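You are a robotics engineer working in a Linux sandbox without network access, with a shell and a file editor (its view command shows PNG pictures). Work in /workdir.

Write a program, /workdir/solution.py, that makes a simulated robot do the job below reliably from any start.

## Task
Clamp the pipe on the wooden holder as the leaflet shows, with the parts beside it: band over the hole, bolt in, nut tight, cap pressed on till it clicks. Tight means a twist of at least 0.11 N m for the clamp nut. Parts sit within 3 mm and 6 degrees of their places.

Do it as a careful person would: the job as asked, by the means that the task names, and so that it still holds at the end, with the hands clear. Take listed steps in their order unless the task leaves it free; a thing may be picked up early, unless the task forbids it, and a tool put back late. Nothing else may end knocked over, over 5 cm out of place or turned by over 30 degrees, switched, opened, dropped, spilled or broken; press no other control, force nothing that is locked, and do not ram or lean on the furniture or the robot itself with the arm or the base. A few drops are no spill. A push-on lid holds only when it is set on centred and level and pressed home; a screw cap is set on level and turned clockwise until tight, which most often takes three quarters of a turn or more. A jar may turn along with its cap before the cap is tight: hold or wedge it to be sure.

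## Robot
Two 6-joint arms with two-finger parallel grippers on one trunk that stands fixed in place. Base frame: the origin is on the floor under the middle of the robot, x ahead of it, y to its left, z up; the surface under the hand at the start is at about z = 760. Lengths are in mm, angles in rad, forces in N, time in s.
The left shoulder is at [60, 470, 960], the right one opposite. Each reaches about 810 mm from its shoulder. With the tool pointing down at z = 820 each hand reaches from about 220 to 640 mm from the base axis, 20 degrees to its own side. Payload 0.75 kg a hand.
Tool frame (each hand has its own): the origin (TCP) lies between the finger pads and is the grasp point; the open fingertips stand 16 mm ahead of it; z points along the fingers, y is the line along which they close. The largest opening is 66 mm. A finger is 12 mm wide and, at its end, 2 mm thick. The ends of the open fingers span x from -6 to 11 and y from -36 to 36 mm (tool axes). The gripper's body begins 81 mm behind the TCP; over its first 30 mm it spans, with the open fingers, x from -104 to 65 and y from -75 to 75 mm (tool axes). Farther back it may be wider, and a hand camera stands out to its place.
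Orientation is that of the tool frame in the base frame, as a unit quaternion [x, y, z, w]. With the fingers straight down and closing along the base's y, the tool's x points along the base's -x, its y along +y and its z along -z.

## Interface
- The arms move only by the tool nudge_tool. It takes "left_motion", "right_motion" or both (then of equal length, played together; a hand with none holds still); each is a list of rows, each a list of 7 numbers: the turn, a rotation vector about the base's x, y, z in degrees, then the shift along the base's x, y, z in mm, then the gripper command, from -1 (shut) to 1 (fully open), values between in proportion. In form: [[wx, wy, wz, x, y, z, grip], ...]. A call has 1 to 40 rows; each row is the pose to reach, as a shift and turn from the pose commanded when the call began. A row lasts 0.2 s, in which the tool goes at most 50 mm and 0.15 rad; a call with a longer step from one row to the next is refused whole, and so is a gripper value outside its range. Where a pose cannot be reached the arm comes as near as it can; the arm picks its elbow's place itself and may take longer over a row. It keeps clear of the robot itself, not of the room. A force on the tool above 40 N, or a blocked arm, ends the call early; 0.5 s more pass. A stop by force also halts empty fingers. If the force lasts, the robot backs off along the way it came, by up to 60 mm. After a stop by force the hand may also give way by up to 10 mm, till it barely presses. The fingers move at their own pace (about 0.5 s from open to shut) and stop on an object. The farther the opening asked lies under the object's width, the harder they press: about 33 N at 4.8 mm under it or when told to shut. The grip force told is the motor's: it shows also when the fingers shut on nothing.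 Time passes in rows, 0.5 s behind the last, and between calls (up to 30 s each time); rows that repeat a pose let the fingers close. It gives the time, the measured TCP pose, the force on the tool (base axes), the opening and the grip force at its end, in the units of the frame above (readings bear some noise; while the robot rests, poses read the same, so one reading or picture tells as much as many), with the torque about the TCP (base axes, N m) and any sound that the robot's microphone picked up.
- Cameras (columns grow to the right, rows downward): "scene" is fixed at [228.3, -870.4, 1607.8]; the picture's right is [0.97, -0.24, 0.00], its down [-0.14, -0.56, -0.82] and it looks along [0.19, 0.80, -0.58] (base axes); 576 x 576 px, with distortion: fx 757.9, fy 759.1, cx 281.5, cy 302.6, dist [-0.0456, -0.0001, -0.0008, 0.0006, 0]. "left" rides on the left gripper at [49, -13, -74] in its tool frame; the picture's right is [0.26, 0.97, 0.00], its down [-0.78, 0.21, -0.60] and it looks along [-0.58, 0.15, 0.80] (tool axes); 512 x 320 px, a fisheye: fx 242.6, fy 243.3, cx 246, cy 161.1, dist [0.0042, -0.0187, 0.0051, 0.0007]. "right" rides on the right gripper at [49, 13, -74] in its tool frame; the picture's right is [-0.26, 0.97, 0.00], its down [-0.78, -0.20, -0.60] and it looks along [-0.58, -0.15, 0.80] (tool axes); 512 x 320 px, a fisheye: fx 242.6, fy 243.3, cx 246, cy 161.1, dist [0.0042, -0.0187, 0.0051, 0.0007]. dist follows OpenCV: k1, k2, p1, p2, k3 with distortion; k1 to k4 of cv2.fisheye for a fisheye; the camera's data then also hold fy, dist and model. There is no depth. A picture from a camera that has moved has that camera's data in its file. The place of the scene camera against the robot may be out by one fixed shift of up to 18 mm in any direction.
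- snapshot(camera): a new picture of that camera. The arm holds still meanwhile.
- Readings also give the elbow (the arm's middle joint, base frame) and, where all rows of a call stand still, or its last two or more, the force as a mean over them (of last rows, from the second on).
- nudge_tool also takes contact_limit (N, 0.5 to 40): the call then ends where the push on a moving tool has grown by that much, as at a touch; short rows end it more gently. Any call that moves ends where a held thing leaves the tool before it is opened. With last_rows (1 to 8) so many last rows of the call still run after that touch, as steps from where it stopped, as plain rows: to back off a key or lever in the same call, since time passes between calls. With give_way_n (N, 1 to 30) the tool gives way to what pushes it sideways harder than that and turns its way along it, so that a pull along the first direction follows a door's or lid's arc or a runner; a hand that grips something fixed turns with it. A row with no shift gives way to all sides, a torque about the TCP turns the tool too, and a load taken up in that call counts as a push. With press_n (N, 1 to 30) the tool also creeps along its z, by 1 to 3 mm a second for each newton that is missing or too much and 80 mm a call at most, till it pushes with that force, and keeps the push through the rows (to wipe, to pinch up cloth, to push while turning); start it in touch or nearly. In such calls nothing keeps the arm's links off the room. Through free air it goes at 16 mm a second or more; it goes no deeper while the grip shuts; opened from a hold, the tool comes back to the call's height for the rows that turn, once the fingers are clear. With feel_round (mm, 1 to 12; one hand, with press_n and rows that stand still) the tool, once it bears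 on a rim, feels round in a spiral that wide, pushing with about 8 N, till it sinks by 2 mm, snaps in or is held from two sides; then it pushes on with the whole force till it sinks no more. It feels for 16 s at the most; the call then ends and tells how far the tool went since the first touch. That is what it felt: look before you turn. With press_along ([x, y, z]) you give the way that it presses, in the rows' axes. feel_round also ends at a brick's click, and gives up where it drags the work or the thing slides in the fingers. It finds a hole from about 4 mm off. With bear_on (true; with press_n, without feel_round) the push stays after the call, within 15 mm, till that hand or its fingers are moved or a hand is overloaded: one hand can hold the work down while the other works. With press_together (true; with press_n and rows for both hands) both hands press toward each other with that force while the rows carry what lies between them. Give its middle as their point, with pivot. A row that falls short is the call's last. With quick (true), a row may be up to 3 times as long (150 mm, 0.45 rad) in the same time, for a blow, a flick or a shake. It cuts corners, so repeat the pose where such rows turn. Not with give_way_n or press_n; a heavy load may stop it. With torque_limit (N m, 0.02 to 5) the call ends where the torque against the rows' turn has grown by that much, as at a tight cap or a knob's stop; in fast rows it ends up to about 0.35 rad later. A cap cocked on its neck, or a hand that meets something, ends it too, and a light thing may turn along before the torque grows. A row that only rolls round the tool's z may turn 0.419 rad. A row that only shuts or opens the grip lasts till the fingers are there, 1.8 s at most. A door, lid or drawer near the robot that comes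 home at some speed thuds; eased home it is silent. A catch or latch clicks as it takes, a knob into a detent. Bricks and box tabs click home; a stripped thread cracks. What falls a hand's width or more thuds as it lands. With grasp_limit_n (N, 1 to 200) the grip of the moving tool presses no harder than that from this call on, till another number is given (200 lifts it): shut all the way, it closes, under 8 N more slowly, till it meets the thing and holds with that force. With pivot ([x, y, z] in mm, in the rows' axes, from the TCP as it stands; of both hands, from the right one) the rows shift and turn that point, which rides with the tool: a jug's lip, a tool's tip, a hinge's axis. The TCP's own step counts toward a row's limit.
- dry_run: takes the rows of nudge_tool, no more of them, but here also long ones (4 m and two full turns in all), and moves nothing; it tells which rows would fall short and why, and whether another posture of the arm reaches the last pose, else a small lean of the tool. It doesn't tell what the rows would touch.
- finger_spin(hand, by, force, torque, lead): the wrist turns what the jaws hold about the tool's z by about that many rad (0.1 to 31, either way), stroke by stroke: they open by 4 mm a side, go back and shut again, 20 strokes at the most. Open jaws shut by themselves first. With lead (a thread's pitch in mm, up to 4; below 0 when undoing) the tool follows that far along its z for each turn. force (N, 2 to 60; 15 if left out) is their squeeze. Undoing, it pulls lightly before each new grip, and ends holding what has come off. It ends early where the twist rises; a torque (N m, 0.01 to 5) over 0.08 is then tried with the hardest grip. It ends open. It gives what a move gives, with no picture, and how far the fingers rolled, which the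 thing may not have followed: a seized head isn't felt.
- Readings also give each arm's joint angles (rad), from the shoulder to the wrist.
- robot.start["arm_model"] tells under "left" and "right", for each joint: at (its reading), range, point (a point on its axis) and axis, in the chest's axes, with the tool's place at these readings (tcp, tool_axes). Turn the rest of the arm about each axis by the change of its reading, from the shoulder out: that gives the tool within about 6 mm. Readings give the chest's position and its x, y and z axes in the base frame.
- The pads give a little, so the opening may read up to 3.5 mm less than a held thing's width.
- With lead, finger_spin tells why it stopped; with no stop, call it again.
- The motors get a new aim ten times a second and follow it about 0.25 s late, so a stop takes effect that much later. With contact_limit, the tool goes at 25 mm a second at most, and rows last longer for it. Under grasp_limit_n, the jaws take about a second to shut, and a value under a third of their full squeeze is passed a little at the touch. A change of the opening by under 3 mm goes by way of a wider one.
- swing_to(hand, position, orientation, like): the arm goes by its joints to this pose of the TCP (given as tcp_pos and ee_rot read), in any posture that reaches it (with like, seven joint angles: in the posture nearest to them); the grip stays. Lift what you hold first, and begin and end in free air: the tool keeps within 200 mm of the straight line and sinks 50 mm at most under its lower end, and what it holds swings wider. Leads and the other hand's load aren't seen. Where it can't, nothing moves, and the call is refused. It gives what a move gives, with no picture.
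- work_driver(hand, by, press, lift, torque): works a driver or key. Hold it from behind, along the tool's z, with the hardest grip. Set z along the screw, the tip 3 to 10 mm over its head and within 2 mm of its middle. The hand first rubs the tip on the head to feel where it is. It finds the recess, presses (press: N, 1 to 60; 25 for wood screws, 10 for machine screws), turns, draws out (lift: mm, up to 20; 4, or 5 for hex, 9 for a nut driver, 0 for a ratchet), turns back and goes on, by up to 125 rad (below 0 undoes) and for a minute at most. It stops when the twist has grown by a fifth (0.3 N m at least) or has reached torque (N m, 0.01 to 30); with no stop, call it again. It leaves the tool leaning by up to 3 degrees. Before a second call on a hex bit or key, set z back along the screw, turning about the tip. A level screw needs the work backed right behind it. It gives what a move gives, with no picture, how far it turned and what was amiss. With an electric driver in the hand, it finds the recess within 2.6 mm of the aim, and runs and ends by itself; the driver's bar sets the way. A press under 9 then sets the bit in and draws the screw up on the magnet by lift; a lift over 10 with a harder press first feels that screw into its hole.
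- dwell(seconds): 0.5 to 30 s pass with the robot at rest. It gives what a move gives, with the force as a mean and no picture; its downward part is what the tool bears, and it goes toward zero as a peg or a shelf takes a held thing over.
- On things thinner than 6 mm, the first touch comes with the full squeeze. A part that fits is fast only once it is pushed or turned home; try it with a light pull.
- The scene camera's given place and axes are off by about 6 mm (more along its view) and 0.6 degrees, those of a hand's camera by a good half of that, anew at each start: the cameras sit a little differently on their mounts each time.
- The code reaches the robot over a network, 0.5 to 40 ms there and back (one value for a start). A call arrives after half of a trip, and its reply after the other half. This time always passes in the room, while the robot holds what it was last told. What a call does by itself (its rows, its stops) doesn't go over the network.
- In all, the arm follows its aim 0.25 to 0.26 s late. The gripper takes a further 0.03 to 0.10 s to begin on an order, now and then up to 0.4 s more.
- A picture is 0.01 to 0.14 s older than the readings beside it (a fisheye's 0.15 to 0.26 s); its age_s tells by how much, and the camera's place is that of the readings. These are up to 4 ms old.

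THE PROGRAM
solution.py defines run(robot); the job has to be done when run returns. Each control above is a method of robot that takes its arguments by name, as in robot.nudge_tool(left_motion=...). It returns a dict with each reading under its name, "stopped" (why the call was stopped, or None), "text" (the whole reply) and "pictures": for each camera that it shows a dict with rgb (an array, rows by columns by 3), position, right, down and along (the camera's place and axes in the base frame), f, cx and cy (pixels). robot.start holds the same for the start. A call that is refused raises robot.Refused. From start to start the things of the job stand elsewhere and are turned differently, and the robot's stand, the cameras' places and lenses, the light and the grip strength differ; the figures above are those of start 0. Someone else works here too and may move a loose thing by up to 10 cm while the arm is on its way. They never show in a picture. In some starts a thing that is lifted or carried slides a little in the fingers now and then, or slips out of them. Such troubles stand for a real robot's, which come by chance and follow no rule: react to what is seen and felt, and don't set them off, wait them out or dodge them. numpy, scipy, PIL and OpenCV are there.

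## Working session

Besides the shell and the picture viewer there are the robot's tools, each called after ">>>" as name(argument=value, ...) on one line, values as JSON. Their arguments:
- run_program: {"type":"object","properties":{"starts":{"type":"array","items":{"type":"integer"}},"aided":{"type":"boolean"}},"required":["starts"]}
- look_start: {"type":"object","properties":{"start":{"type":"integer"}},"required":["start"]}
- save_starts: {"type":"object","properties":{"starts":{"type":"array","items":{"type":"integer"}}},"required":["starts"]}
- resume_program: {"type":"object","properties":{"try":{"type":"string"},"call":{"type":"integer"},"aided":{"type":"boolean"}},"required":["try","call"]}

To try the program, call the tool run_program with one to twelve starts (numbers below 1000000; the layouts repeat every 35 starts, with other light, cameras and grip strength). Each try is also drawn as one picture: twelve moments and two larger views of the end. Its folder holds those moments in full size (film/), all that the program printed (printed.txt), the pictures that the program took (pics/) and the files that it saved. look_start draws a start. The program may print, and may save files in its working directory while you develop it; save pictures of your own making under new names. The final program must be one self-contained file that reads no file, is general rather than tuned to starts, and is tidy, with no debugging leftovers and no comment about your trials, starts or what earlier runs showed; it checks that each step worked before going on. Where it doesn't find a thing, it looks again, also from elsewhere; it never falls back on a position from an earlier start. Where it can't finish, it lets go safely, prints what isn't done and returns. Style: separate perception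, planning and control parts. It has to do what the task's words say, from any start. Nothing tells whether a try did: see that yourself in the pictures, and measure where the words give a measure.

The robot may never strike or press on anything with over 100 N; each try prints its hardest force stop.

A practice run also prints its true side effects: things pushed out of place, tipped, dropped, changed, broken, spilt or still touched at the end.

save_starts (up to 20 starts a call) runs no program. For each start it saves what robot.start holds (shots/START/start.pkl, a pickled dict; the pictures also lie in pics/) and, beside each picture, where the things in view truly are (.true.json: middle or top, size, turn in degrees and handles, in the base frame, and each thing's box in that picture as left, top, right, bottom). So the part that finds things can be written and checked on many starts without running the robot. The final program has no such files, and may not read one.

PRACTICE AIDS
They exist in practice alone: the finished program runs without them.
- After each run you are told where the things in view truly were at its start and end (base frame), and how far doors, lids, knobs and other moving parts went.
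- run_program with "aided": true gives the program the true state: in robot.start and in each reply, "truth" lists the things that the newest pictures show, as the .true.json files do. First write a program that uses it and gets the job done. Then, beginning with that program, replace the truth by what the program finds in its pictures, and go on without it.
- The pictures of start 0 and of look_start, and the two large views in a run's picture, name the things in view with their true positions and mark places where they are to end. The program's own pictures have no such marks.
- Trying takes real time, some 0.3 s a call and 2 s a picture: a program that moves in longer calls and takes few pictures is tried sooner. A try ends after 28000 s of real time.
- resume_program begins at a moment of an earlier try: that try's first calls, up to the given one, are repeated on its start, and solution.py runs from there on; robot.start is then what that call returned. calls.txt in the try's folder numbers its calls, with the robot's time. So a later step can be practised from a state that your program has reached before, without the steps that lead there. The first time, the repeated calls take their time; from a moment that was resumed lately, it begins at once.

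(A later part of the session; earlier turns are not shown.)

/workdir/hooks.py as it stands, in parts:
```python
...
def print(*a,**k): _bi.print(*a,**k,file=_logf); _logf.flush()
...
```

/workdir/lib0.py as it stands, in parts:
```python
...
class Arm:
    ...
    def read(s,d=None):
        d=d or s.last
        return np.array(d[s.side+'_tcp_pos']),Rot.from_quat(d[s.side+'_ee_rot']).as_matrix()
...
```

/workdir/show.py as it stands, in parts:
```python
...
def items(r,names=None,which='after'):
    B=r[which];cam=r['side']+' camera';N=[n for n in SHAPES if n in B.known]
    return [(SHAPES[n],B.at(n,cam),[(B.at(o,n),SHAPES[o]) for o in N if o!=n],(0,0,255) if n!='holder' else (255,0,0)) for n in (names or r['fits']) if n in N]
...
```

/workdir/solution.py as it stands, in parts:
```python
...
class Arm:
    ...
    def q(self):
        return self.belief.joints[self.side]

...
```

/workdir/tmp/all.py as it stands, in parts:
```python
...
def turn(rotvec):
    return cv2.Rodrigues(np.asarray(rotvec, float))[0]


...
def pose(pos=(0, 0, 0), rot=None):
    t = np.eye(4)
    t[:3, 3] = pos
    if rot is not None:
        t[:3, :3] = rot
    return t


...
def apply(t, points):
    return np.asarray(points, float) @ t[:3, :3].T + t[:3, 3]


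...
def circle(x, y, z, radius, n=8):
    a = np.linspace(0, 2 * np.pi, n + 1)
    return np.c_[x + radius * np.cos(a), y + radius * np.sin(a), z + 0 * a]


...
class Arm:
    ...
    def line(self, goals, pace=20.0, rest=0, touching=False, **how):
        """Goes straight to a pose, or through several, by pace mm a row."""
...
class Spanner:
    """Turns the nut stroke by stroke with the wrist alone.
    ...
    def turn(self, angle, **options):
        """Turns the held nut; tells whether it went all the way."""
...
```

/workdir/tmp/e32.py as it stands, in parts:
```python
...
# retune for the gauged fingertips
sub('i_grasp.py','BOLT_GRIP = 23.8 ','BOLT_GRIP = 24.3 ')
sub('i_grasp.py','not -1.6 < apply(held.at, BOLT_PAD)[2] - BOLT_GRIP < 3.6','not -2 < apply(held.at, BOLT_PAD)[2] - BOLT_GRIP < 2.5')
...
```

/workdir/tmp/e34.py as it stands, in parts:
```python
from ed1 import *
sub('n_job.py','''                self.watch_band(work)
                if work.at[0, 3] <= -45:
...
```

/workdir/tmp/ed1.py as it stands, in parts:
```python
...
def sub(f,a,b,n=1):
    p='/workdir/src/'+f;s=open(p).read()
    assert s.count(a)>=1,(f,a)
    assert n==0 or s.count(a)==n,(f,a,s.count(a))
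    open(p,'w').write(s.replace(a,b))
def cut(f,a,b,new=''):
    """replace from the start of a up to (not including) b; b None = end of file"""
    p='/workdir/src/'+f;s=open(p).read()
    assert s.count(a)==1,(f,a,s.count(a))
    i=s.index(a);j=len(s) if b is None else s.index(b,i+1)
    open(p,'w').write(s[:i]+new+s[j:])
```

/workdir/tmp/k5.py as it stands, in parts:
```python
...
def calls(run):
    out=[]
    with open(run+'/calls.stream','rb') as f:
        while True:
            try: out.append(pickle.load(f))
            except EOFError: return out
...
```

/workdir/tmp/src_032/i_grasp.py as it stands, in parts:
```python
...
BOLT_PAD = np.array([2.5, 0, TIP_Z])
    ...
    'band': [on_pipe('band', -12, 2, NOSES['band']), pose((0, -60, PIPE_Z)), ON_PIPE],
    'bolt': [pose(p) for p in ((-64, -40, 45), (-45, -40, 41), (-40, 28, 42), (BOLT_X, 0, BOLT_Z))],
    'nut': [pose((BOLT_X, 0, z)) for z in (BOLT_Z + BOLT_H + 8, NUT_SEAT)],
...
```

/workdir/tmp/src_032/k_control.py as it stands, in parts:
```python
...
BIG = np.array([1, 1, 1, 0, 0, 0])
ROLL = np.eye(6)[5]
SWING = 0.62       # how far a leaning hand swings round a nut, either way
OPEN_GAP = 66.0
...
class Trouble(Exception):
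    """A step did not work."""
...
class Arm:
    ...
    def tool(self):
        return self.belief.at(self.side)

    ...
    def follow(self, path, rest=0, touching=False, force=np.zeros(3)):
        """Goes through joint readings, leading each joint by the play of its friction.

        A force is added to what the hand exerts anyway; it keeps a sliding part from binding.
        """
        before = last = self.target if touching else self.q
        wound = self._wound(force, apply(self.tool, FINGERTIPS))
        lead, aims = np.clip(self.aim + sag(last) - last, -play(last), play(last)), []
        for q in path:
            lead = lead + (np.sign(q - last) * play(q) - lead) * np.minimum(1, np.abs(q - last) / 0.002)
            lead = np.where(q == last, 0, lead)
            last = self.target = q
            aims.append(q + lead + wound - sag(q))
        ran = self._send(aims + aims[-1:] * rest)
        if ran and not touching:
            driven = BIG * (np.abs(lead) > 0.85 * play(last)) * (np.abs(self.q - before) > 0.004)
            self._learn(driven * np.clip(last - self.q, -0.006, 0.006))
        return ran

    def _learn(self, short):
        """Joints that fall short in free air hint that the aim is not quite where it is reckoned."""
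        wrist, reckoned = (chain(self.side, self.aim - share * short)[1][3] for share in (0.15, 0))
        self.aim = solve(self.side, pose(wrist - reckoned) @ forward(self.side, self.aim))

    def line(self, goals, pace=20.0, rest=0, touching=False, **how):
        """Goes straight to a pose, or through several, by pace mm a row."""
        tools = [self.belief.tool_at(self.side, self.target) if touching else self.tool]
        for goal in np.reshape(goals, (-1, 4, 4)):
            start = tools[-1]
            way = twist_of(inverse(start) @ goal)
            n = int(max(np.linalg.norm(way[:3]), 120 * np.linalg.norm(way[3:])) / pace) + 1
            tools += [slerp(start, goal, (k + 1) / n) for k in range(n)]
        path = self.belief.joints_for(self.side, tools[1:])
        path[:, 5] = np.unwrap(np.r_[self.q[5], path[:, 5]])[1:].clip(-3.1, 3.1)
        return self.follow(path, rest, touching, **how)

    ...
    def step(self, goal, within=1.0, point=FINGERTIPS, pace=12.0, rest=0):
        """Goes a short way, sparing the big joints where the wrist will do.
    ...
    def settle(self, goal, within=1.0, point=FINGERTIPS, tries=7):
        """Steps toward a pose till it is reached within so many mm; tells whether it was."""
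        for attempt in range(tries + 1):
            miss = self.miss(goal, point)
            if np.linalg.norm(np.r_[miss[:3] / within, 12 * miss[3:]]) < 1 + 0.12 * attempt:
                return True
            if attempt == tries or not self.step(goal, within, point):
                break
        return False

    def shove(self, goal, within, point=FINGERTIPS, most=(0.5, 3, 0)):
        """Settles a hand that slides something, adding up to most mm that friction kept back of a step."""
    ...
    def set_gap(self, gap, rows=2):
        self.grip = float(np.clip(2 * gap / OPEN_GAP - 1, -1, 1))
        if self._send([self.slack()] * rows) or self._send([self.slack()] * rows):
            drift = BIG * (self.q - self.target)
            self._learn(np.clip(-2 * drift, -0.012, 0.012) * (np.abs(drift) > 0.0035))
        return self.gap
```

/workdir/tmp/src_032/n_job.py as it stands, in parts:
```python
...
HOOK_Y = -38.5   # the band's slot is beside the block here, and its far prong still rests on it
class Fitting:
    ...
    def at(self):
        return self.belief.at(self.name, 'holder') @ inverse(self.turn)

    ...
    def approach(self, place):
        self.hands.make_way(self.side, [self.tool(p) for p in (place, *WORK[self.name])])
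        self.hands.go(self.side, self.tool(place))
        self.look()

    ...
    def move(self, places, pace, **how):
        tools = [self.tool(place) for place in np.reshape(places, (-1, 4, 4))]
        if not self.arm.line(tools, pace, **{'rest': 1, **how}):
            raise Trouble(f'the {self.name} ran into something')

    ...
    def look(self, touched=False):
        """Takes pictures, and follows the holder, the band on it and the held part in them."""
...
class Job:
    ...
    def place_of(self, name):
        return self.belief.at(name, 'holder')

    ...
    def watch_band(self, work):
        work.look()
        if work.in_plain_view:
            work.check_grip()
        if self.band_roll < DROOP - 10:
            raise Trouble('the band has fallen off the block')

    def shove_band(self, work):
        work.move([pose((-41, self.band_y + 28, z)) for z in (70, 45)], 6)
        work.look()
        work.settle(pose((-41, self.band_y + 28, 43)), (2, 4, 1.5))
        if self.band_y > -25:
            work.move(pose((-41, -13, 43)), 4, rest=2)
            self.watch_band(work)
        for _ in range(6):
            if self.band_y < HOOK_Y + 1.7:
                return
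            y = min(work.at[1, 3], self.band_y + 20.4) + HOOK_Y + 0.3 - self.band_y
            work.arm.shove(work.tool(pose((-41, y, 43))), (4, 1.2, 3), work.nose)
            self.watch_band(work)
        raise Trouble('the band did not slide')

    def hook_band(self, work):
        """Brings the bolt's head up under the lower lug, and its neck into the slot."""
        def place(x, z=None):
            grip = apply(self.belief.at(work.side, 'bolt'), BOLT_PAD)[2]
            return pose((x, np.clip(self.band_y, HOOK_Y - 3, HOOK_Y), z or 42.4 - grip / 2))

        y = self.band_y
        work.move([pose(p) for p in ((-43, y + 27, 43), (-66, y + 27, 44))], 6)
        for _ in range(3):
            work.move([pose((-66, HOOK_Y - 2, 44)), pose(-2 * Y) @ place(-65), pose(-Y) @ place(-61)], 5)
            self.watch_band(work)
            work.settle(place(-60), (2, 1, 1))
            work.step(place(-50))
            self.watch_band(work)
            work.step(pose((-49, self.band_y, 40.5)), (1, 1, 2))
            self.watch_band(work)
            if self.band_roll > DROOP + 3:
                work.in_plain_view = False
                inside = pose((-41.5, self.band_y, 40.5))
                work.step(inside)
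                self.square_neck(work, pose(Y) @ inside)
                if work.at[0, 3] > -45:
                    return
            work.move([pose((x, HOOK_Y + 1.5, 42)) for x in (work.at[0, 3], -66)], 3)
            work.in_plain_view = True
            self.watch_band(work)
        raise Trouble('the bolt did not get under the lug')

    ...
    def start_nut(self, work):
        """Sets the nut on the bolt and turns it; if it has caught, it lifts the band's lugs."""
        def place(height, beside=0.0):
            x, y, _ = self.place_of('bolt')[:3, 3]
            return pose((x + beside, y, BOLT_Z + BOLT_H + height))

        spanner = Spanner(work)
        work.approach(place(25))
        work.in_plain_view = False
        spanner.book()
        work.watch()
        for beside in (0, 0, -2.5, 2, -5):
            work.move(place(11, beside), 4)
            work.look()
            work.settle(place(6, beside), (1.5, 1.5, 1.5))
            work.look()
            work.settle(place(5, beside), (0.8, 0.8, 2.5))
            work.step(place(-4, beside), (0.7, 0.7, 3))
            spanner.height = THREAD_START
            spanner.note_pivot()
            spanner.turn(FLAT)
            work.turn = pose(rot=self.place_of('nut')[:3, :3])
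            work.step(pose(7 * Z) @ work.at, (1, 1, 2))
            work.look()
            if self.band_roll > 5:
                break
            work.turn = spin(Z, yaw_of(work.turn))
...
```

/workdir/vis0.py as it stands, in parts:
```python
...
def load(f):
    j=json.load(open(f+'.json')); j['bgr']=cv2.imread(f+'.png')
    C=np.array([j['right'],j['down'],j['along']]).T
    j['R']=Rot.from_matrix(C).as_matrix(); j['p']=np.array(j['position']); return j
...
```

```bash
cd /workdir && cat tmp/r9.py; ./py tmp/r9.py 032_start164 570 586; ./py tmp/r9.py 032_start159 173 200; cat src/d_kinematics.py
```

```text
import sys,pickle,glob,numpy as np
np.set_printoptions(precision=1,suppress=True,linewidth=200)
def calls(run):
    out=[]
    with open(run+'/calls.stream','rb') as f:
        while True:
            try: out.append(pickle.load(f))
            except EOFError: return out
run='runs/'+sys.argv[1];a,b=int(sys.argv[2]),int(sys.argv[3])
C=calls(run);last={}
for i,(k,kw,rep,t) in enumerate(C):
    if k!='nudge_tool': continue
    s='left' if 'left_motion' in kw else 'right'
    rows=np.array(kw[s+'_motion'])
    q=np.array(rep[s+'_joint angles']);p=np.array(rep[s+'_tcp_pos'])
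    if a<=i<=b and s in last:
        print(i,s[0],len(rows),'cmd',rows[-1,:6],'g%.1f'%rows[-1,6],'dp',p-last[s][1],'dq',(1000*(q-last[s][0]))[[0,1,3,4,5,6]].round(0),'F',rep[s+'_contact_force'],'gap',rep[s+'_finger_gap'])
    last[s]=(q,p)
570 l 4 cmd [ -0.2   0.1   0.2  -0.    0.  -13.6] g-1.0 dp [  1.5   0.1 -11.3] dq [ -2.  10.  21.   0. -39.  -3.] F [0.3, -1.1, 2.7] gap 13.7
573 l 1 cmd [ 0.1  0.1 -0.  -1.4 -2.5 -5.4] g-1.0 dp [-1.2 -0.4 -7.9] dq [ 0. 14.  1.  5. -3.  0.] F [-4.5, 3.2, 1.0] gap 13.7
574 l 1 cmd [-0.6 -1.1  0.1  3.2 -1.9 12.4] g-1.0 dp [ 0.8 -0.8  2.3] dq [ 0. -1. -7.  0.  2. -7.] F [1.7, -1.4, -1.1] gap 13.7
577 l 1 cmd [ 0.1  0.2  0.2 -1.1  0.7 -2.1] g-1.0 dp [ 0.7 -0.5 -0.9] dq [ 0.  0.  4.  0. -7.  0.] F [7.6, -6.5, -0.5] gap 13.7
578 l 1 cmd [-0.  -0.   0.   0.   0.  -0.9] g-1.0 dp [ 0.1 -0.1 -0.5] dq [ 0.  0.  2.  0. -4.  0.] F [7.1, -5.3, -0.5] gap 13.7
579 l 1 cmd [-0.  -0.   0.   0.   0.  -0.5] g-1.0 dp [0.  0.1 0. ] dq [0. 0. 0. 0. 0. 0.] F [7.4, -6.6, 0.5] gap 13.7
580 l 1 cmd [-0.  0.  0.  0.  0. -0.] g-1.0 dp [0. 0. 0.] dq [0. 0. 0. 0. 0. 0.] F [7.4, -7.0, -1.0] gap 13.7
581 l 1 cmd [0. 0. 0. 0. 0. 0.] g-1.0 dp [0.  0.1 0. ] dq [0. 0. 0. 0. 0. 0.] F [6.4, -6.2, -0.1] gap 13.7
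582 l 1 cmd [-0.  0.  0.  0.  0. -0.] g-1.0 dp [-0.1  0.   0. ] dq [0. 0. 0. 0. 0. 0.] F [7.2, -5.3, -0.4] gap 13.7
583 l 1 cmd [ 0. -0.  0. -0. -0. -0.] g-1.0 dp [0.  0.1 0. ] dq [0. 0. 1. 0. 0. 0.] F [5.6, -4.6, 0.0] gap 13.7
584 l 7 cmd [  0.7   0.9   0.   -0.9   0.8 -16.9] g-1.0 dp [ 0.5 -0.3 -4.7] dq [ 0.  7.  0.  0. -9.  0.] F [-5.4, 5.2, 4.6] gap 13.7
585 l 9 cmd [ -0.9  -6.  -59.7  -0.7  -5.   12.6] g-1.0 dp [-2.7 -2.   0.5] dq [    0.     0.    -1.    17.     6. -1037.] F [-1.5, 2.9, -0.4] gap 13.7
586 l 6 cmd [-0.7 -0.8  0.1  0.6 -0.6 15.8] g-1.0 dp [-0.1 -1.4  8.3] dq [  0. -13.  -2.   6.   7.  -5.] F [9.3, -9.2, -1.9] gap 13.7
173 r 5 cmd [ -0.8   1.1  -0.9   2.9  -5.1 -19.3] g-1.0 dp [ -0.7   0.8 -13.2] dq [  0.  12.  19.   9. -26.   7.] F [0.6, 2.1, 2.2] gap 13.8
176 r 1 cmd [ 0.6 -1.   1.4 -1.2  2.6  4.3] g-1.0 dp [ 0.9 -1.6 -5.5] dq [  0.   0.  18. -11. -18.   0.] F [3.3, 5.0, 0.3] gap 13.8
179 r 1 cmd [-0.4  0.3  0.3  0.1  0.7 -8.9] g-1.0 dp [ 0.7  0.9 -1.8] dq [  0.   2.   7.   0. -14.  -7.] F [-0.7, -0.6, 1.8] gap 13.8
180 r 1 cmd [ 0.8 -0.6  0.   0.7  1.   9.9] g-1.0 dp [-1.  -0.1 -0.2] dq [ 0. -2.  1.  4.  2. -7.] F [-3.4, -4.3, -1.8] gap 13.8
181 r 8 cmd [ -0.9   0.7  -0.4  -0.7  -0.8 -18.9] g-1.0 dp [ 1.6  1.7 -4.1] dq [  0.   9.   0.  -2. -16.   0.] F [-4.9, -8.0, 5.0] gap 13.8
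182 r 9 cmd [ 11.5   1.8 -59.   -1.1   2.5  16.2] g-1.0 dp [ 0.4 -1.3  1.4] dq [  23.    0.    0.  -80.    7. 1097.] F [9.3, 11.6, 0.6] gap 13.8
183 r 6 cmd [ 1.2 -0.9 -0.   4.2 -0.5 16.7] g-1.0 dp [-0.5 -0.8  6. ] dq [  0. -12.   2.   0.   9.   1.] F [-1.3, -0.6, -3.9] gap 13.8
186 r 25 cmd [-12.2  -2.7  59.   -1.   -3.9   2.7] g-1.0 dp [-2.9  0.3  7.2] dq [  -21.    -5.   -19.    84.    30. -1101.] F [11.5, 16.5, -0.8] gap 13.8
187 r 3 cmd [ -0.9   0.6   0.2   0.7   0.4 -18. ] g-1.0 dp [ 0.5 -0.1 -4.7] dq [-3. 10. -7.  5.  0. -5.] F [-10.0, -13.7, -0.5] gap 13.8
190 r 1 cmd [ 0.2 -0.4 -0.2 -2.6  0.7  0.2] g-1.0 dp [ 1.  -1.1 -6.4] dq [  0.   2.  19.  -5. -23.   0.] F [6.9, 11.0, -0.7] gap 13.8
191 r 1 cmd [ 0.8 -0.2 -0.   1.4  2.7  4.7] g-1.0 dp [-0.5  1.7  3.1] dq [ 0. -2. -9.  7.  7.  1.] F [-5.4, -6.9, -2.4] gap 13.8
194 r 1 cmd [-0.1 -0.1  0.   0.2 -0.4 -0.9] g-1.0 dp [0.2 0.2 0.5] dq [ 0.  0. -1.  0.  0.  0.] F [-2.2, -2.4, -1.0] gap 13.8
195 r 1 cmd [ -0.8   0.6   0.   -0.8  -1.1 -11.4] g-1.0 dp [ 1.4  1.  -1.7] dq [  0.   4.   0.  -4. -11.   0.] F [-3.2, -3.8, 1.0] gap 13.8
196 r 8 cmd [-0.2  0.3  0.  -0.4  0.5 -9.1] g-1.0 dp [-0.1  0.2 -5.6] dq [ 0. 10. -2.  0. -5.  2.] F [-8.2, -11.9, 3.2] gap 13.8
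197 r 9 cmd [ 10.9   1.8 -59.   -1.    1.7  15. ] g-1.0 dp [ 0.  -1.5  1.9] dq [  24.   -2.    2.  -84.   11. 1089.] F [2.5, 1.5, -0.2] gap 13.8
198 r 6 cmd [ 0.9 -0.7  0.3  2.8 -1.  17. ] g-1.0 dp [-0.6 -0.8  5.7] dq [ 0. -7. -2.  2. 14.  2.] F [2.1, 2.9, -3.9] gap 13.8

# ======================================================================================
# Geometry of the arms
# ======================================================================================

SIDES = ('left', 'right')
SHOULDERS = {'left': np.array([60.0, 470, 960]), 'right': np.array([60.0, -470, 960])}
UPPER_ARM, FOREARM, HAND = np.array([59.55, 0, 300]), 300.0, 199.7
STRAIGHTEST = 0.42   # the elbow is never told to go straighter
JOINT_LOW = np.array([-2.9, -1.7, 0.53, -2.2, 0.15, -2.95])
JOINT_HIGH = np.array([2.9, 1.195, 2.75, 2.2, 2.1, 2.95])
DOWN = np.diag([-1.0, 1.0, -1.0])


def other_side(side):
    return SIDES[1 - SIDES.index(side)]


def joints_of(side, reply):
    """The six joint angles of a reply, signed alike for both arms."""
    q = np.array(reply[side + '_joint angles'], float)[[0, 1, 3, 4, 5, 6]]
    return q * (-1, 1, 1, -1, 1, -1) if side == 'left' else q


def chain(side, q):
    """The tool's pose, the joints' places, and each joint's motion as (shift, turn) columns."""
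    at, rot, places, axes = SHOULDERS[side], np.eye(3), [], []
    for angle, axis, link in zip(q, (Z, Y, Y, Z, Y, Z),
                                 (0 * Z, UPPER_ARM, FOREARM * Z, 0 * Z, 0 * Z, HAND * Z)):
        places.append(at)
        axes.append(rot @ axis)
        rot = rot @ turn(axis * angle)
        at = at + rot @ link
    return pose(at, rot), np.array(places), np.hstack([np.cross(places, axes), axes]).T


def forward(side, q):
    return chain(side, q)[0]


def solve(side, tools):
    """Joint angles for one tool pose or a stack of them; beyond reach, the nearest."""
    tools = np.asarray(tools)
    rot = tools[..., :3, :3]
    x, y, z = np.moveaxis(tools[..., :3, 3] - HAND * rot[..., 2] - SHOULDERS[side], -1, 0)
    waist, out = np.arctan2(y, x), np.hypot(x, y)
    upper, skewed = np.linalg.norm(UPPER_ARM), np.arctan2(UPPER_ARM[0], UPPER_ARM[2])
    bend = np.arccos(np.clip((out ** 2 + z ** 2 - upper ** 2 - FOREARM ** 2)
                             / (2 * upper * FOREARM), -1, np.cos(STRAIGHTEST - skewed)))
    lean = np.arctan2(out, z) - np.arctan2(FOREARM * np.sin(bend), upper + FOREARM * np.cos(bend))
    c, s, cw, sw = np.cos(lean + bend), np.sin(lean + bend), np.cos(waist), np.sin(waist)
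    forearm = np.array([[cw * c, sw * c, -s], [-sw, cw, 0 * c], [cw * s, sw * s, c]])
    m = np.moveaxis(forearm, (0, 1), (-2, -1)) @ rot
    return np.stack([waist, lean - skewed, bend + skewed, np.arctan2(m[..., 1, 2], m[..., 0, 2]),
                     np.arccos(np.clip(m[..., 2, 2], -1, 1)),
                     np.arctan2(m[..., 2, 1], -m[..., 2, 0])], -1)


def heading_of(tool):
    """How far a downward hand is turned from DOWN, counterclockwise."""
    return np.arctan2(-tool[0, 1], tool[1, 1])


def joint_room(q):
    """How far the nearest joint is from the end of its useful range; below 0 out of reach."""
    return np.minimum(q - JOINT_LOW, JOINT_HIGH - q).min(-1)
```

```bash
cd /workdir && for r in runs/03[12]_*; do echo "$r settles $(grep -c ' settle ' $r/log.txt) false $(grep -c 'settle . False' $r/log.txt) steps $(grep -o 'settle . \w* n[0-9]*' $r/log.txt | sed 's/.*n//' | paste -sd+ | bc) stops $(grep -c 'nudge_tool:' $r/log.txt)"; done; grep -h 'settle . False' runs/03[12]_*/log.txt | cut -c1-100 | head -40; grep 'nudge_tool:' runs/032_start164/log.txt | cut -c1-200; sed -n 1,60p src/f_eyes.py
```

```text
runs/031_start142 settles 81 false 1 steps  stops 2
runs/031_start146 settles 44 false 1 steps  stops 3
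runs/031_start147 settles 33 false 0 steps  stops 3
runs/031_start148 settles 35 false 2 steps  stops 6
runs/031_start150 settles 28 false 0 steps  stops 2
runs/031_start151 settles 23 false 0 steps  stops 2
runs/031_start152 settles 34 false 0 steps  stops 5
runs/031_start153 settles 31 false 0 steps  stops 2
runs/031_start154 settles 27 false 0 steps  stops 2
runs/031_start155 settles 83 false 11 steps  stops 4
runs/032_start152 settles 33 false 0 steps  stops 2
runs/032_start156 settles 24 false 0 steps  stops 2
runs/032_start157 settles 31 false 1 steps  stops 2
runs/032_start158 settles 22 false 0 steps  stops 2
runs/032_start159 settles 76 false 0 steps  stops 2
runs/032_start161 settles 34 false 1 steps  stops 2
runs/032_start162 settles 29 false 0 steps  stops 2
runs/032_start163 settles 40 false 4 steps  stops 3
runs/032_start164 settles 54 false 6 steps  stops 2
runs/032_start165 settles 26 false 0 steps  stops 2
  #47 settle r False n5 q2 1.06 (0.1 1.0 3.0)(0.0 -0.7 0.3) F(7 5 4)
  #190 settle r False n5 q2 0.89 (0.8 1.0 4.9)(2.3 -1.6 0.3) F(7 10 4)
  #48 settle r False n5 q2 1.02 (-1.6 0.5 1.3)(-0.8 0.1 0.0) F(-2 -0 -1)
  #246 settle l False n7 q2 1.09 (-0.3 -0.7 -1.4)(-0.7 0.4 -0.7) F(4 -6 -1)
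  #82 settle r False n5 q2 1.99 (3.4 1.8 7.5)(1.9 -0.0 0.3) F(-8 -5 16)
  #238 settle r False n7 q2 1.04 (0.2 0.3 1.6)(-0.1 0.4 -0.1) F(-1 -0 -0)
  #247 settle r False n7 q2 1.04 (-0.1 -0.1 1.8)(0.7 -0.3 -0.1) F(0 0 -1)
  #534 settle l False n10 q2 0.81 (1.4 -2.4 -0.8)(-1.4 -1.5 -0.6) F(4 -5 0)
  #629 settle l False n10 q2 0.86 (1.1 -1.9 -3.1)(-1.3 -2.9 -0.2) F(6 -8 1)
  #648 settle l False n10 q2 0.85 (1.4 -2.6 0.2)(-1.6 -2.2 -0.2) F(1 -0 1)
  #689 settle l False n10 q2 0.84 (0.7 -2.1 -1.8)(-0.9 -2.6 -0.3) F(-3 5 -1)
  #752 settle l False n10 q2 0.85 (1.4 -2.4 -1.2)(-2.1 -1.7 -0.5) F(-1 0 -1)
  #843 settle l False n10 q2 0.86 (0.6 -3.4 -0.1)(-1.6 -2.5 -0.2) F(5 -8 0)
  #879 settle l False n10 q2 0.87 (0.7 -3.1 -0.1)(-2.2 -2.5 -0.1) F(-0 -0 -0)
  #999 settle r False n7 q2 1.24 (2.3 -1.9 0.1)(1.0 -0.5 -0.5) F(1 -0 -1)
  #283 settle l False n3 q2 0.82 (0.4 -0.7 3.0)(0.4 -0.9 0.0) F(-8 8 -0)
  #198 settle l False n5 q2 0.91 (0.4 -1.1 1.4)(-0.3 -0.2 -0.1) F(2 -6 -2)
  #50 settle r False n5 q2 1.76 (1.5 -1.6 0.7)(-0.2 -0.9 -0.6) F(1 1 -2)
  #146 settle l False n5 q2 1.14 (-0.1 0.4 3.3)(1.0 0.3 -0.0) F(-3 6 -1)
  #447 settle r False n5 q2 1.30 (-0.7 2.5 0.0)(0.9 -0.7 0.5) F(-0 1 -1)
  #465 settle r False n7 q2 1.07 (2.5 0.4 -1.8)(0.3 -1.1 -0.8) F(6 3 -1)
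  #68 settle r False n5 q2 1.13 (-1.4 0.1 1.4)(0.6 -1.0 0.5) F(4 2 -1)
  #495 settle l False n7 q2 0.97 (0.4 -1.7 0.7)(-0.7 1.1 -0.2) F(4 -5 -1)
  #504 settle l False n7 q2 0.97 (0.5 -1.3 0.7)(-0.9 1.2 -0.1) F(2 -2 -1)
  #513 settle l False n7 q2 0.97 (0.4 -1.5 0.6)(-0.8 1.2 -0.1) F(5 -3 -0)
  #583 settle l False n7 q2 1.00 (0.7 -1.6 -0.7)(-0.7 -1.4 -0.2) F(6 -5 0)
  #602 settle l False n7 q2 0.97 (0.8 -1.8 0.8)(-0.5 -1.0 -0.1) F(4 -3 -0)
  #822 nudge_tool: stopped in row 14 (left hand): the torque grew by the amount asked; the commanded pose is now the measured one
  #895 nudge_tool: heard: snap

# ======================================================================================
# Perception: looking at things with the hands' cameras
# ======================================================================================


class Eyes:
    """Takes pictures and brings what they show into the belief."""

    def __init__(self, robot, belief, arms):
        self.robot, self.belief, self.arms = robot, belief, arms
        self.necks = 0.0   # the votes of all pictures on the turn of the standing bolt's neck
        self.tips = {side: [] for side in SIDES}   # where cameras that are not yet gauged saw the fingertips

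    def picture(self, side, data=None):
        """A picture of a hand's camera, with its own fingers masked."""
        arm = self.arms[side]
        picture = Picture(data or self.robot.snapshot(camera=side)['pictures'][side])
        picture.side, picture.camera, picture.joints = side, side + ' camera', arm.q
        if side in self.tips and arm.gap > 20 and not arm.holding:
            self.gauge_mount(picture, arm)
            picture.forget_maps()
        mask_fingers(picture, self.belief.at(picture.camera, side), arm.gap)
        return picture

    def gauge_mount(self, picture, arm):
        """Open fingers show how the camera is mounted; that is taken in once three pictures agree."""
        fit = locate(picture, finger_edges(arm.gap), inverse(arm.mount), carried(arm.mount, MOUNT_ERROR), tries=1500)
        if fit.support < 0.6:
            return
        between, tips = pose((3.5, 0, TIP_Z)), self.tips[arm.side]
        tips.append((fit.at @ between)[:3, 3])
        agreeing = [tip for tip in tips if np.linalg.norm(tip - tips[-1]) < 0.8]
        if len(agreeing) > 2:
            tool = pose(np.mean(agreeing, 0), fit.at[:3, :3]) @ inverse(between)
            self.belief.learn(picture.camera, arm.side, tool, np.linalg.inv(carried(between, spread(0.15, 2))))
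            del self.tips[arm.side]

    def in_the_way(self, picture, name):
        """(pose, solids) of all that may hide a thing, in the camera's frame."""
        belief, hand = self.belief, other_side(picture.side)
        return [(belief.at(other, picture.camera), solids) for other, solids in
                [*SHAPES.items(), (hand, hand_solids(self.arms[hand].gap))]
                if other != name and other in belief.known]

    def fit(self, picture, name, slack=0.0):
        at = self.belief.at(name, picture.camera)
        doubt = 1.5 * self.belief.doubt(name, picture.camera) + FIT_ERROR + slack
        return locate(picture, SHAPES[name], at, doubt, seen_from(at, self.in_the_way(picture, name)),
                      tries=1000, keep=2)

    def see(self, picture, name, least=0.25, slack=0.0):
        """Looks for a thing where it is believed to be; tells how surely it was there, or 0."""
        fit = self.fit(picture, name, slack)
        if fit.support < least or fit.count < 20:
            return 0.0
        self.belief.loosen(name, slack)
        self.belief.learn(picture.camera, name, fit.at, fit.info, fit.pull)
        if name == 'bolt' and self.belief.parents[name] == 'holder':
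            self.read_neck(picture)bash: bc: command not found
bash: bc: command not found
bash: bc: command not found
bash: bc: command not found
bash: bc: command not found
bash: bc: command not found
bash: bc: command not found
bash: bc: command not found
bash: bc: command not found
bash: bc: command not found
bash: bc: command not found
bash: bc: command not found
bash: bc: command not found
bash: bc: command not found
bash: bc: command not found
bash: bc: command not found
bash: bc: command not found
bash: bc: command not found
bash: bc: command not found
bash: bc: command not found
```

```bash
cd /workdir && ls runs/032_start164/pics | head -8; cat runs/032_start164/pics/000_left.json; grep -n "robot\.\(start\|snapshot\)" src/*.py; sed -n '/^class Picture/,/def project/p' src/b_fit.py; cat build.py py; nproc
```

```text
000_left.json
000_left.png
000_right.json
000_right.png
000_scene.json
000_scene.png
004_left.json
004_left.png
{"position": [329.8, 165.4, 1061.3], "right": [-0.2539, 0.9671, 0.018], "down": [0.7851, 0.1952, 0.5878], "along": [0.5649, 0.1634, -0.8088], "f": 242.6, "cx": 246.0, "cy": 161.1, "fy": 243.3, "dist": [0.0042, -0.0187, 0.0051, 0.0007], "model": "fisheye", "age_s": 0.163}src/f_eyes.py:18:        picture = Picture(data or self.robot.snapshot(camera=side)['pictures'][side])
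src/k_control.py:45:        self.reply, self.heard, self.holding, self.partner = robot.start, '', None, None
src/k_control.py:47:        self.mount = inverse(forward(side, self._read())) @ Picture(robot.start['pictures'][side]).told
src/m_scout.py:34:        pictures = [self.eyes.picture(side, self.hands.robot.start['pictures'][side]) for side in SIDES]
class Picture:
    """A camera's picture with its lens, its colour features and the pixels that can be used."""

    DIRECTIONS = 16

    def __init__(self, data):
        self.rgb = np.asarray(data['rgb'])
        self.focal = np.array([data['f'], data.get('fy', data['f'])])
        self.centre = np.array([data['cx'], data['cy']])
        self.dist = np.asarray(data.get('dist', np.zeros(5)), float)
        self.fisheye = data.get('model') == 'fisheye'
        axes = np.array([data['right'], data['down'], data['along']], float).T
        self.told = pose(data['position'], Rotation.from_matrix(axes).as_matrix())
        smooth = cv2.GaussianBlur(TONES[self.rgb], (0, 0), 0.6)
        r, g, b = cv2.split(smooth)
        self.light = np.sqrt((r + g + b) / 765 + 0.01)
        self.grey = (b - (r + g) / 2) / (b + (r + g) / 2 + 30)
        self.features = cv2.merge([self.light, 1.3 * self.grey, (r - g) / (r + g + 30)])
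        rows, cols = np.indices(r.shape)
        self.usable = np.ones(r.shape, np.uint8)
        if self.fisheye:
            self.usable[np.hypot(cols - self.centre[0], rows - self.centre[1]) > 256] = 0
        self.usable[[0, 1, -2, -1]] = 0
        self.usable[:, [0, 1, -2, -1]] = 0
        self._maps = {}

    def project(self, p):
import glob,sys
src=''.join(open(f).read() for f in sorted(glob.glob('/workdir/src/[a-z]_*.py')))
for f in sys.argv[1:]: src+='\n\n'+open(f).read()
open('/workdir/solution.py','w').write(src)
compile(src,'solution.py','exec')
#!/bin/bash
export OMP_NUM_THREADS=1 PYTHONPATH=$PYTHONPATH:/workdir
exec python3 "$@"
2
```

```bash
cd /workdir && cat > tmp/replay.py <<'E'
"""replay.py RUN : re-runs the run's own program on its recorded replies; saves the arm's reckoning per call"""
import sys,pickle,numpy as np,cv2,traceback
run='/workdir/runs/'+sys.argv[1]
def stream(f):
    with open(f,'rb') as h:
        while True:
            try: yield pickle.load(h)
            except EOFError: return
src=open(run+'/solution.py').read().split('# ---------------- dev hooks')[0]
G={'__name__':'sol'};exec(src,G)
C=list(stream(run+'/calls.stream'))
P={r['key']:r['data'] for r in stream(run+'/pics.stream') if r['kind']=='pic'}
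def pic(k): return dict(P[k],rgb=cv2.imdecode(P[k]['rgb'],1))
class End(Exception): pass
class R:
    class Refused(Exception): pass
    n=0
    start=dict(C[0][2],text='',pictures={s:pic((0,s)) for s in('left','right')})
    def snapshot(s,camera):
        s.n+=1;assert C[s.n][0]=='snapshot',s.n
        return dict(C[s.n][2],text='',pictures={camera:pic((s.n,camera))})
    def nudge_tool(s,**kw):
        s.n+=1;k=[a for a in kw if 'motion' in a][0]
        assert C[s.n][0]=='nudge_tool' and np.allclose(kw[k][-1],C[s.n][1][k][-1],atol=0.05),(s.n,kw[k][-1],C[s.n][1][k][-1])
        return dict(C[s.n][2],text='')
r=R();log=[];A=G['Arm'];f=A._send
def send(self,aims,**o):
    ran=f(self,aims,**o)
    log.append(dict(n=r.n,side=self.side,aim=self.aim.copy(),target=np.array(self.target),q=self.q.copy(),ran=ran,where=[x.name for x in traceback.extract_stack()[-8:-1]],holding=self.holding,F=self.reply[self.side+'_contact_force'],M=self.reply[self.side+'_moment'],gap=self.gap))
    return ran
A._send=send
try: G['run'](r)
except AssertionError as e: print('diverged',e)
print(sys.argv[1],r.n,len(C))
pickle.dump(log,open('/workdir/tmp/arm_%s.pkl'%sys.argv[1],'wb'))
E
(time ./py tmp/replay.py 032_start164) 2>&1 | tail -8 & (./py tmp/replay.py 031_start155 2>&1 | tail -4); wait
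```

```text
Setback: the band slipped out of the fingers.
Setback: the band slipped out of the fingers.
The pipe is clamped.
031_start155 1013 1014
Setback: the bolt is not home.
Setback: the nut did not catch the thread.
The pipe is clamped.
032_start164 902 903

real	0m57.757s
user	0m55.803s
sys	0m1.245s
```

```bash
cd /workdir && (for s in 152 156 157 158 159; do ./py tmp/replay.py 032_start$s 2>&1 | tail -1; done; ./py tmp/replay.py 031_start142 | tail -1) & (cd /workdir; for s in 161 162 163 165; do ./py tmp/replay.py 032_start$s 2>&1 | tail -1; done; for s in 146 148; do ./py tmp/replay.py 031_start$s | tail -1; done); wait
cd /workdir; python3 -c "import matplotlib; print(matplotlib.__version__)"
```

```text
032_start161 407 408
032_start152 484 485
032_start162 404 405
032_start156 383 384
032_start163 480 481
032_start157 439 440
032_start165 423 424
032_start158 437 438
031_start146 612 613
032_start159 793 794
031_start148 572 573
031_start142 702 703Traceback (most recent call last):
  File "<string>", line 1, in <module>
    import matplotlib; print(matplotlib.__version__)
    ^^^^^^^^^^^^^^^^^
ModuleNotFoundError: No module named 'matplotlib'
```

```bash
cd /workdir && cat > tmp/wb1.py <<'E'
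import pickle,glob,numpy as np,cv2,sys
fs=sorted(glob.glob('tmp/arm_*.pkl'))
if len(sys.argv)>1: fs=[f for f in fs if sys.argv[1] in f]
W,H=520,150
im=np.full((H*((len(fs)+2)//3),W*3,3),255,np.uint8)
for k,f in enumerate(fs):
    L=pickle.load(open(f,'rb'));ox,oy=k%3*W,k//3*H;N=L[-1]['n']
    for v in(-10,-5,0,5,10): cv2.line(im,(ox,oy+H//2-v*4),(ox+W-10,oy+H//2-v*4),(220,220,220) if v else (120,120,120))
    cv2.putText(im,f[8:-4]+' n%d'%N,(ox+3,oy+12),0,0.4,(0,0,0))
    for e in L:
        x=ox+int(e['n']/N*(W-12));d=np.clip(1000*(e['aim']-e['q']),-18,18)
        if not e['ran']: cv2.line(im,(x,oy+5),(x,oy+H-5),(0,0,0))
        cols=[(255,160,0),(255,0,0)] if e['side']=='left' else [(0,180,255),(0,0,255)]
        for j,c in zip((3,4),cols): cv2.circle(im,(x,int(oy+H/2-4*d[j])),1,c,-1)
cv2.imwrite('tmp/a.png',im)
E
./py tmp/wb1.py
```

```text
(no output)
```

View /workdir/tmp/a.png

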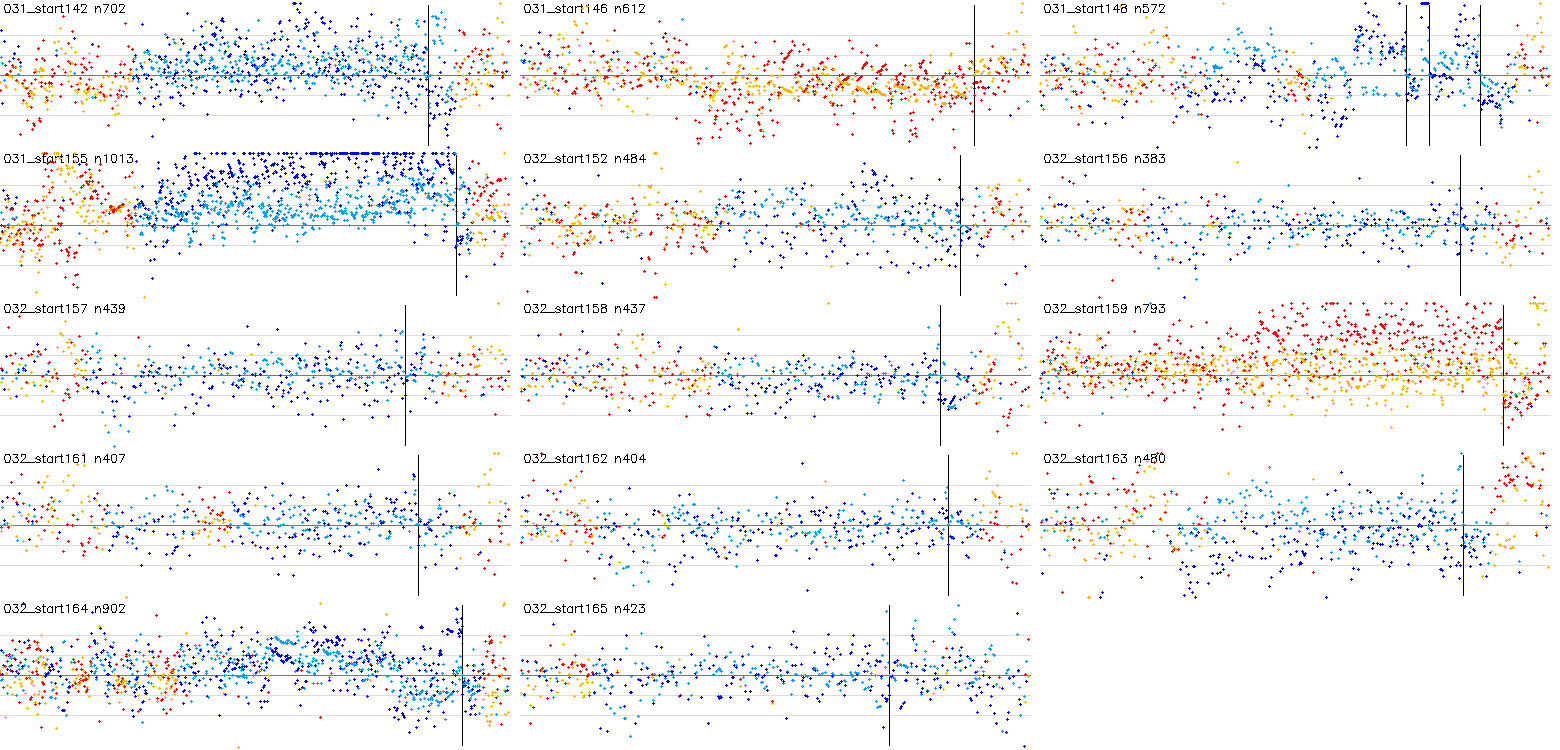

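```bash
cd /workdir && cat > tmp/wb2.py <<'E'
import pickle,glob,numpy as np
np.set_printoptions(precision=2,suppress=True,linewidth=200)
R={f[8:-4]:pickle.load(open(f,'rb')) for f in sorted(glob.glob('tmp/arm_*.pkl'))}
def kind(e):
    w=e['where']
    if 'settle' in w: return 'settle'
    if 'set_gap' in w: return 'open' if e['gap']>18 and not e['holding'] else 'shut'
    if 'go' in w[-3:]: return 'go'
    if 'roll' in w: return 'roll' if e['gap']<18 else 'rollfree'
    if 'step' in w or 'push' in w or 'relax' in w: return 'step'
    return 'line'
import collections
by=collections.defaultdict(list)
for L in R.values():
    for e in L:
        if e['ran']: by[kind(e)].append(1000*(e['aim']-e['q'])[3:5])
for k,v in by.items(): print(k,len(v),np.mean(v,0),np.std(v,0))
for kinds in (('settle',),('settle','open'),('settle','open','line'),('settle','open','line','go'),('settle','open','shut','line','go'),('settle','open','line','go','rollfree'),tuple(by)):
  out=[]
  for rate in (0,0.1,0.2,0.3,0.45):
    res=[]
    for L in R.values():
        b={'left':np.zeros(2),'right':np.zeros(2)}
        for e in L:
            s=e['side']
            if not e['ran']: b[s]=np.zeros(2);continue
            d=1000*(e['aim']-e['q'])[3:5]-b[s]
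            if kind(e)=='settle': res.append(d)
            if kind(e) in kinds: b[s]=b[s]+rate*np.clip(d,-8,8)
    out.append(np.sqrt(np.mean(np.square(res),0)))
  print(kinds,*out)
E
./py tmp/wb2.py
```

```text
go 1084 [-0.1   1.02] [4.61 5.94]
open 615 [0.4  0.06] [3.28 4.83]
line 639 [ 2.05 -0.28] [6.11 6.53]
settle 1584 [1.82 4.24] [4.85 8.49]
step 654 [3.02 2.61] [ 7.07 10.2 ]
shut 288 [0.77 2.3 ] [2.62 6.74]
roll 451 [-1.07 -0.28] [3.25 5.41]
rollfree 229 [2.65 5.75] [3.89 8.08]
('settle',) [5.18 9.49] [4.27 5.61] [4.13 5.38] [4.04 5.28] [3.98 5.27]
('settle', 'open') [5.18 9.49] [4.19 5.55] [3.97 5.26] [3.83 5.14] [3.71 5.13]
('settle', 'open', 'line') [5.18 9.49] [4.04 5.46] [3.77 5.16] [3.59 5.06] [3.45 5.08]
('settle', 'open', 'line', 'go') [5.18 9.49] [3.95 5.4 ] [3.67 5.13] [3.5  5.04] [3.38 5.07]
('settle', 'open', 'shut', 'line', 'go') [5.18 9.49] [3.95 5.4 ] [3.66 5.13] [3.49 5.06] [3.37 5.11]
('settle', 'open', 'line', 'go', 'rollfree') [5.18 9.49] [3.89 5.24] [3.58 4.9 ] [3.38 4.76] [3.22 4.71]
('go', 'open', 'line', 'settle', 'step', 'shut', 'roll', 'rollfree') [5.18 9.49] [3.97 5.21] [3.68 4.88] [3.48 4.75] [3.31 4.69]
```

```bash
cd /workdir/tmp && cat > e90.py <<'E'
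from ed1 import *
sub('k_control.py','''ROLL = np.eye(6)[5]
''','''WRIST = np.array([0, 0, 0, 1, 1, 0])
ROLL = np.eye(6)[5]
''')
sub('k_control.py','''            self._learn(driven * np.clip(last - self.q, -0.006, 0.006))
        return ran
''','''            self._learn(driven * np.clip(last - self.q, -0.006, 0.006))
            self._trim()
        return ran
''')
sub('k_control.py','''    def line(self, goals,''','''    def _trim(self):
        """The wrist has little friction, so a free hand shows well where its aim is."""
        self.aim = self.aim - 0.25 * WRIST * np.clip(self.lead, -0.008, 0.008)

    def line(self, goals,''')
sub('k_control.py','''            if attempt == tries or not self.step(goal, within, point):
                break
''','''            if attempt == tries or not self.step(goal, within, point):
                break
            self._trim()
''')
sub('k_control.py','''(np.abs(drift) > 0.0035))
''','''(np.abs(drift) > 0.0035))
            if gap:
                self._trim()
''')
sub('i_grasp.py','((-64, -40, 45), (-45','((-58, -40, 45), (-45')
cut('n_job.py','    def shove_band(self, work):','''            work.step(place(-50))
''','''    def berth(self):
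        """The x at which the bolt goes round the lugs: closer to them where the socket stands near."""
        x, y = self.place_of('socket')[:2, 3] if 'socket' in self.belief.known else (np.inf, 0)
        aside = y - np.clip(y, HOOK_Y - 3, HOOK_Y + 35)
        return next((out for out in (-66, -63, -60, -58) if np.hypot(out - x, aside) > 24), -56.5)

    def shove_band(self, work):
        """Pushes the band along with the bolt's neck; the head passes between the lugs."""
        def place(y, x=-42.5, z=43.7):
            return pose((x, y, z))

        x, _, z = work.at[:3, 3]
        work.move([place(self.band_y + 28, x, np.clip(z, 45, 70)), place(self.band_y + 28, z=45)], 6)
        work.look()
        work.settle(place(self.band_y + 28), (2, 4, 1.3))
        if self.band_y > -25:
            work.move(place(-13), 4, rest=2)
            self.watch_band(work)
        for _ in range(6):
            if self.band_y < HOOK_Y + 1.7:
                work.move(place(self.band_y + 26, self.berth(), 44.3), 5)
                return
            y = min(work.at[1, 3], self.band_y + 20.4) + HOOK_Y + 0.3 - self.band_y
            work.arm.shove(work.tool(place(y)), (4, 1.2, 3), work.nose)
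            self.watch_band(work)
        raise Trouble('the band did not slide')

    def hook_band(self, work):
        """Brings the bolt's head up under the lower lug, and its neck into the slot."""
        def place(x, beside=0.0, z=None):
            grip = apply(self.belief.at(work.side, 'bolt'), BOLT_PAD)[2]
            y = np.clip(self.band_y, HOOK_Y - 3, HOOK_Y) - beside
            return pose((max(x, down), y, z or 42.4 - grip / 2))

        out = self.berth()
        down = min(out, -59)
        for _ in range(4):
            work.move(pose((out, HOOK_Y - 2, 44)), 5)
            self.watch_band(work)
            if self.band_y > HOOK_Y + 3:
                self.shove_band(work)
                continue
            work.settle(place(down, 2, 44), (-58 - down, 2.5, 4))
            work.move([place(-65, 2), place(-61, 1)], 5)
            self.watch_band(work)
            work.settle(place(-60), (2, 1, 1))
''')
sub('n_job.py','for x in (work.at[0, 3], -66)], 3)','for x in (work.at[0, 3], down)], 3)')
sub('n_job.py','''            work.step(place(-4, beside), (0.7, 0.7, 3))
''','''            work.step(inward @ place(-4, beside), (0.7, 0.7, 3))
''')
sub('n_job.py','''        spanner = Spanner(work)
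        work.approach(place(25))
''','''        spanner = Spanner(work)
        inward = pose(-1.2 * turn(Z * spanner.bearing)[:, 0])   # a hand that is held up swings outward
        work.approach(place(25))
''')
E
python3 e90.py; cat ed1.py; cd ..; sed -n '/def berth/,/def square_neck/p' src/n_job.py
```

```text
import re
def sub(f,a,b,n=1):
    p='/workdir/src/'+f;s=open(p).read()
    assert s.count(a)>=1,(f,a)
    assert n==0 or s.count(a)==n,(f,a,s.count(a))
    open(p,'w').write(s.replace(a,b))
def cut(f,a,b,new=''):
    """replace from the start of a up to (not including) b; b None = end of file"""
    p='/workdir/src/'+f;s=open(p).read()
    assert s.count(a)==1,(f,a,s.count(a))
    i=s.index(a);j=len(s) if b is None else s.index(b,i+1)
    open(p,'w').write(s[:i]+new+s[j:])
    def berth(self):
        """The x at which the bolt goes round the lugs: closer to them where the socket stands near."""
        x, y = self.place_of('socket')[:2, 3] if 'socket' in self.belief.known else (np.inf, 0)
        aside = y - np.clip(y, HOOK_Y - 3, HOOK_Y + 35)
        return next((out for out in (-66, -63, -60, -58) if np.hypot(out - x, aside) > 24), -56.5)

    def shove_band(self, work):
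        """Pushes the band along with the bolt's neck; the head passes between the lugs."""
        def place(y, x=-42.5, z=43.7):
            return pose((x, y, z))

        x, _, z = work.at[:3, 3]
        work.move([place(self.band_y + 28, x, np.clip(z, 45, 70)), place(self.band_y + 28, z=45)], 6)
        work.look()
        work.settle(place(self.band_y + 28), (2, 4, 1.3))
        if self.band_y > -25:
            work.move(place(-13), 4, rest=2)
            self.watch_band(work)
        for _ in range(6):
            if self.band_y < HOOK_Y + 1.7:
                work.move(place(self.band_y + 26, self.berth(), 44.3), 5)
                return
            y = min(work.at[1, 3], self.band_y + 20.4) + HOOK_Y + 0.3 - self.band_y
            work.arm.shove(work.tool(place(y)), (4, 1.2, 3), work.nose)
            self.watch_band(work)
        raise Trouble('the band did not slide')

    def hook_band(self, work):
        """Brings the bolt's head up under the lower lug, and its neck into the slot."""
        def place(x, beside=0.0, z=None):
            grip = apply(self.belief.at(work.side, 'bolt'), BOLT_PAD)[2]
            y = np.clip(self.band_y, HOOK_Y - 3, HOOK_Y) - beside
            return pose((max(x, down), y, z or 42.4 - grip / 2))

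        out = self.berth()
        down = min(out, -59)
        for _ in range(4):
            work.move(pose((out, HOOK_Y - 2, 44)), 5)
            self.watch_band(work)
            if self.band_y > HOOK_Y + 3:
                self.shove_band(work)
                continue
            work.settle(place(down, 2, 44), (-58 - down, 2.5, 4))
            work.move([place(-65, 2), place(-61, 1)], 5)
            self.watch_band(work)
            work.settle(place(-60), (2, 1, 1))
            work.step(place(-50))
            self.watch_band(work)
            work.step(pose((-49, self.band_y, 40.5)), (1, 1, 2))
            self.watch_band(work)
            if self.band_roll > DROOP + 3:
                work.in_plain_view = False
                inside = pose((-41.5, self.band_y, 40.5))
                work.step(inside)
                self.square_neck(work, pose(Y) @ inside)
                if work.at[0, 3] > -45:
                    return
            work.move([pose((x, HOOK_Y + 1.5, 42)) for x in (work.at[0, 3], down)], 3)
            work.in_plain_view = True
            self.watch_band(work)
        raise Trouble('the bolt did not get under the lug')

    def square_neck(self, work, toward=None):
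```

```bash
cd /workdir && python3 build.py && python3 lint.py | grep -v "unknown attribute"; python3 build.py hooks.py; cat drops.json; df -h /workdir | tail -1; du -sh runs
```

```text
unused globals ['run']
unused methods []
unused attrs []
lines 2938 longest 119
{}
/dev/vda        252G  6.4G   75G   8% /
4.8G	runs
```

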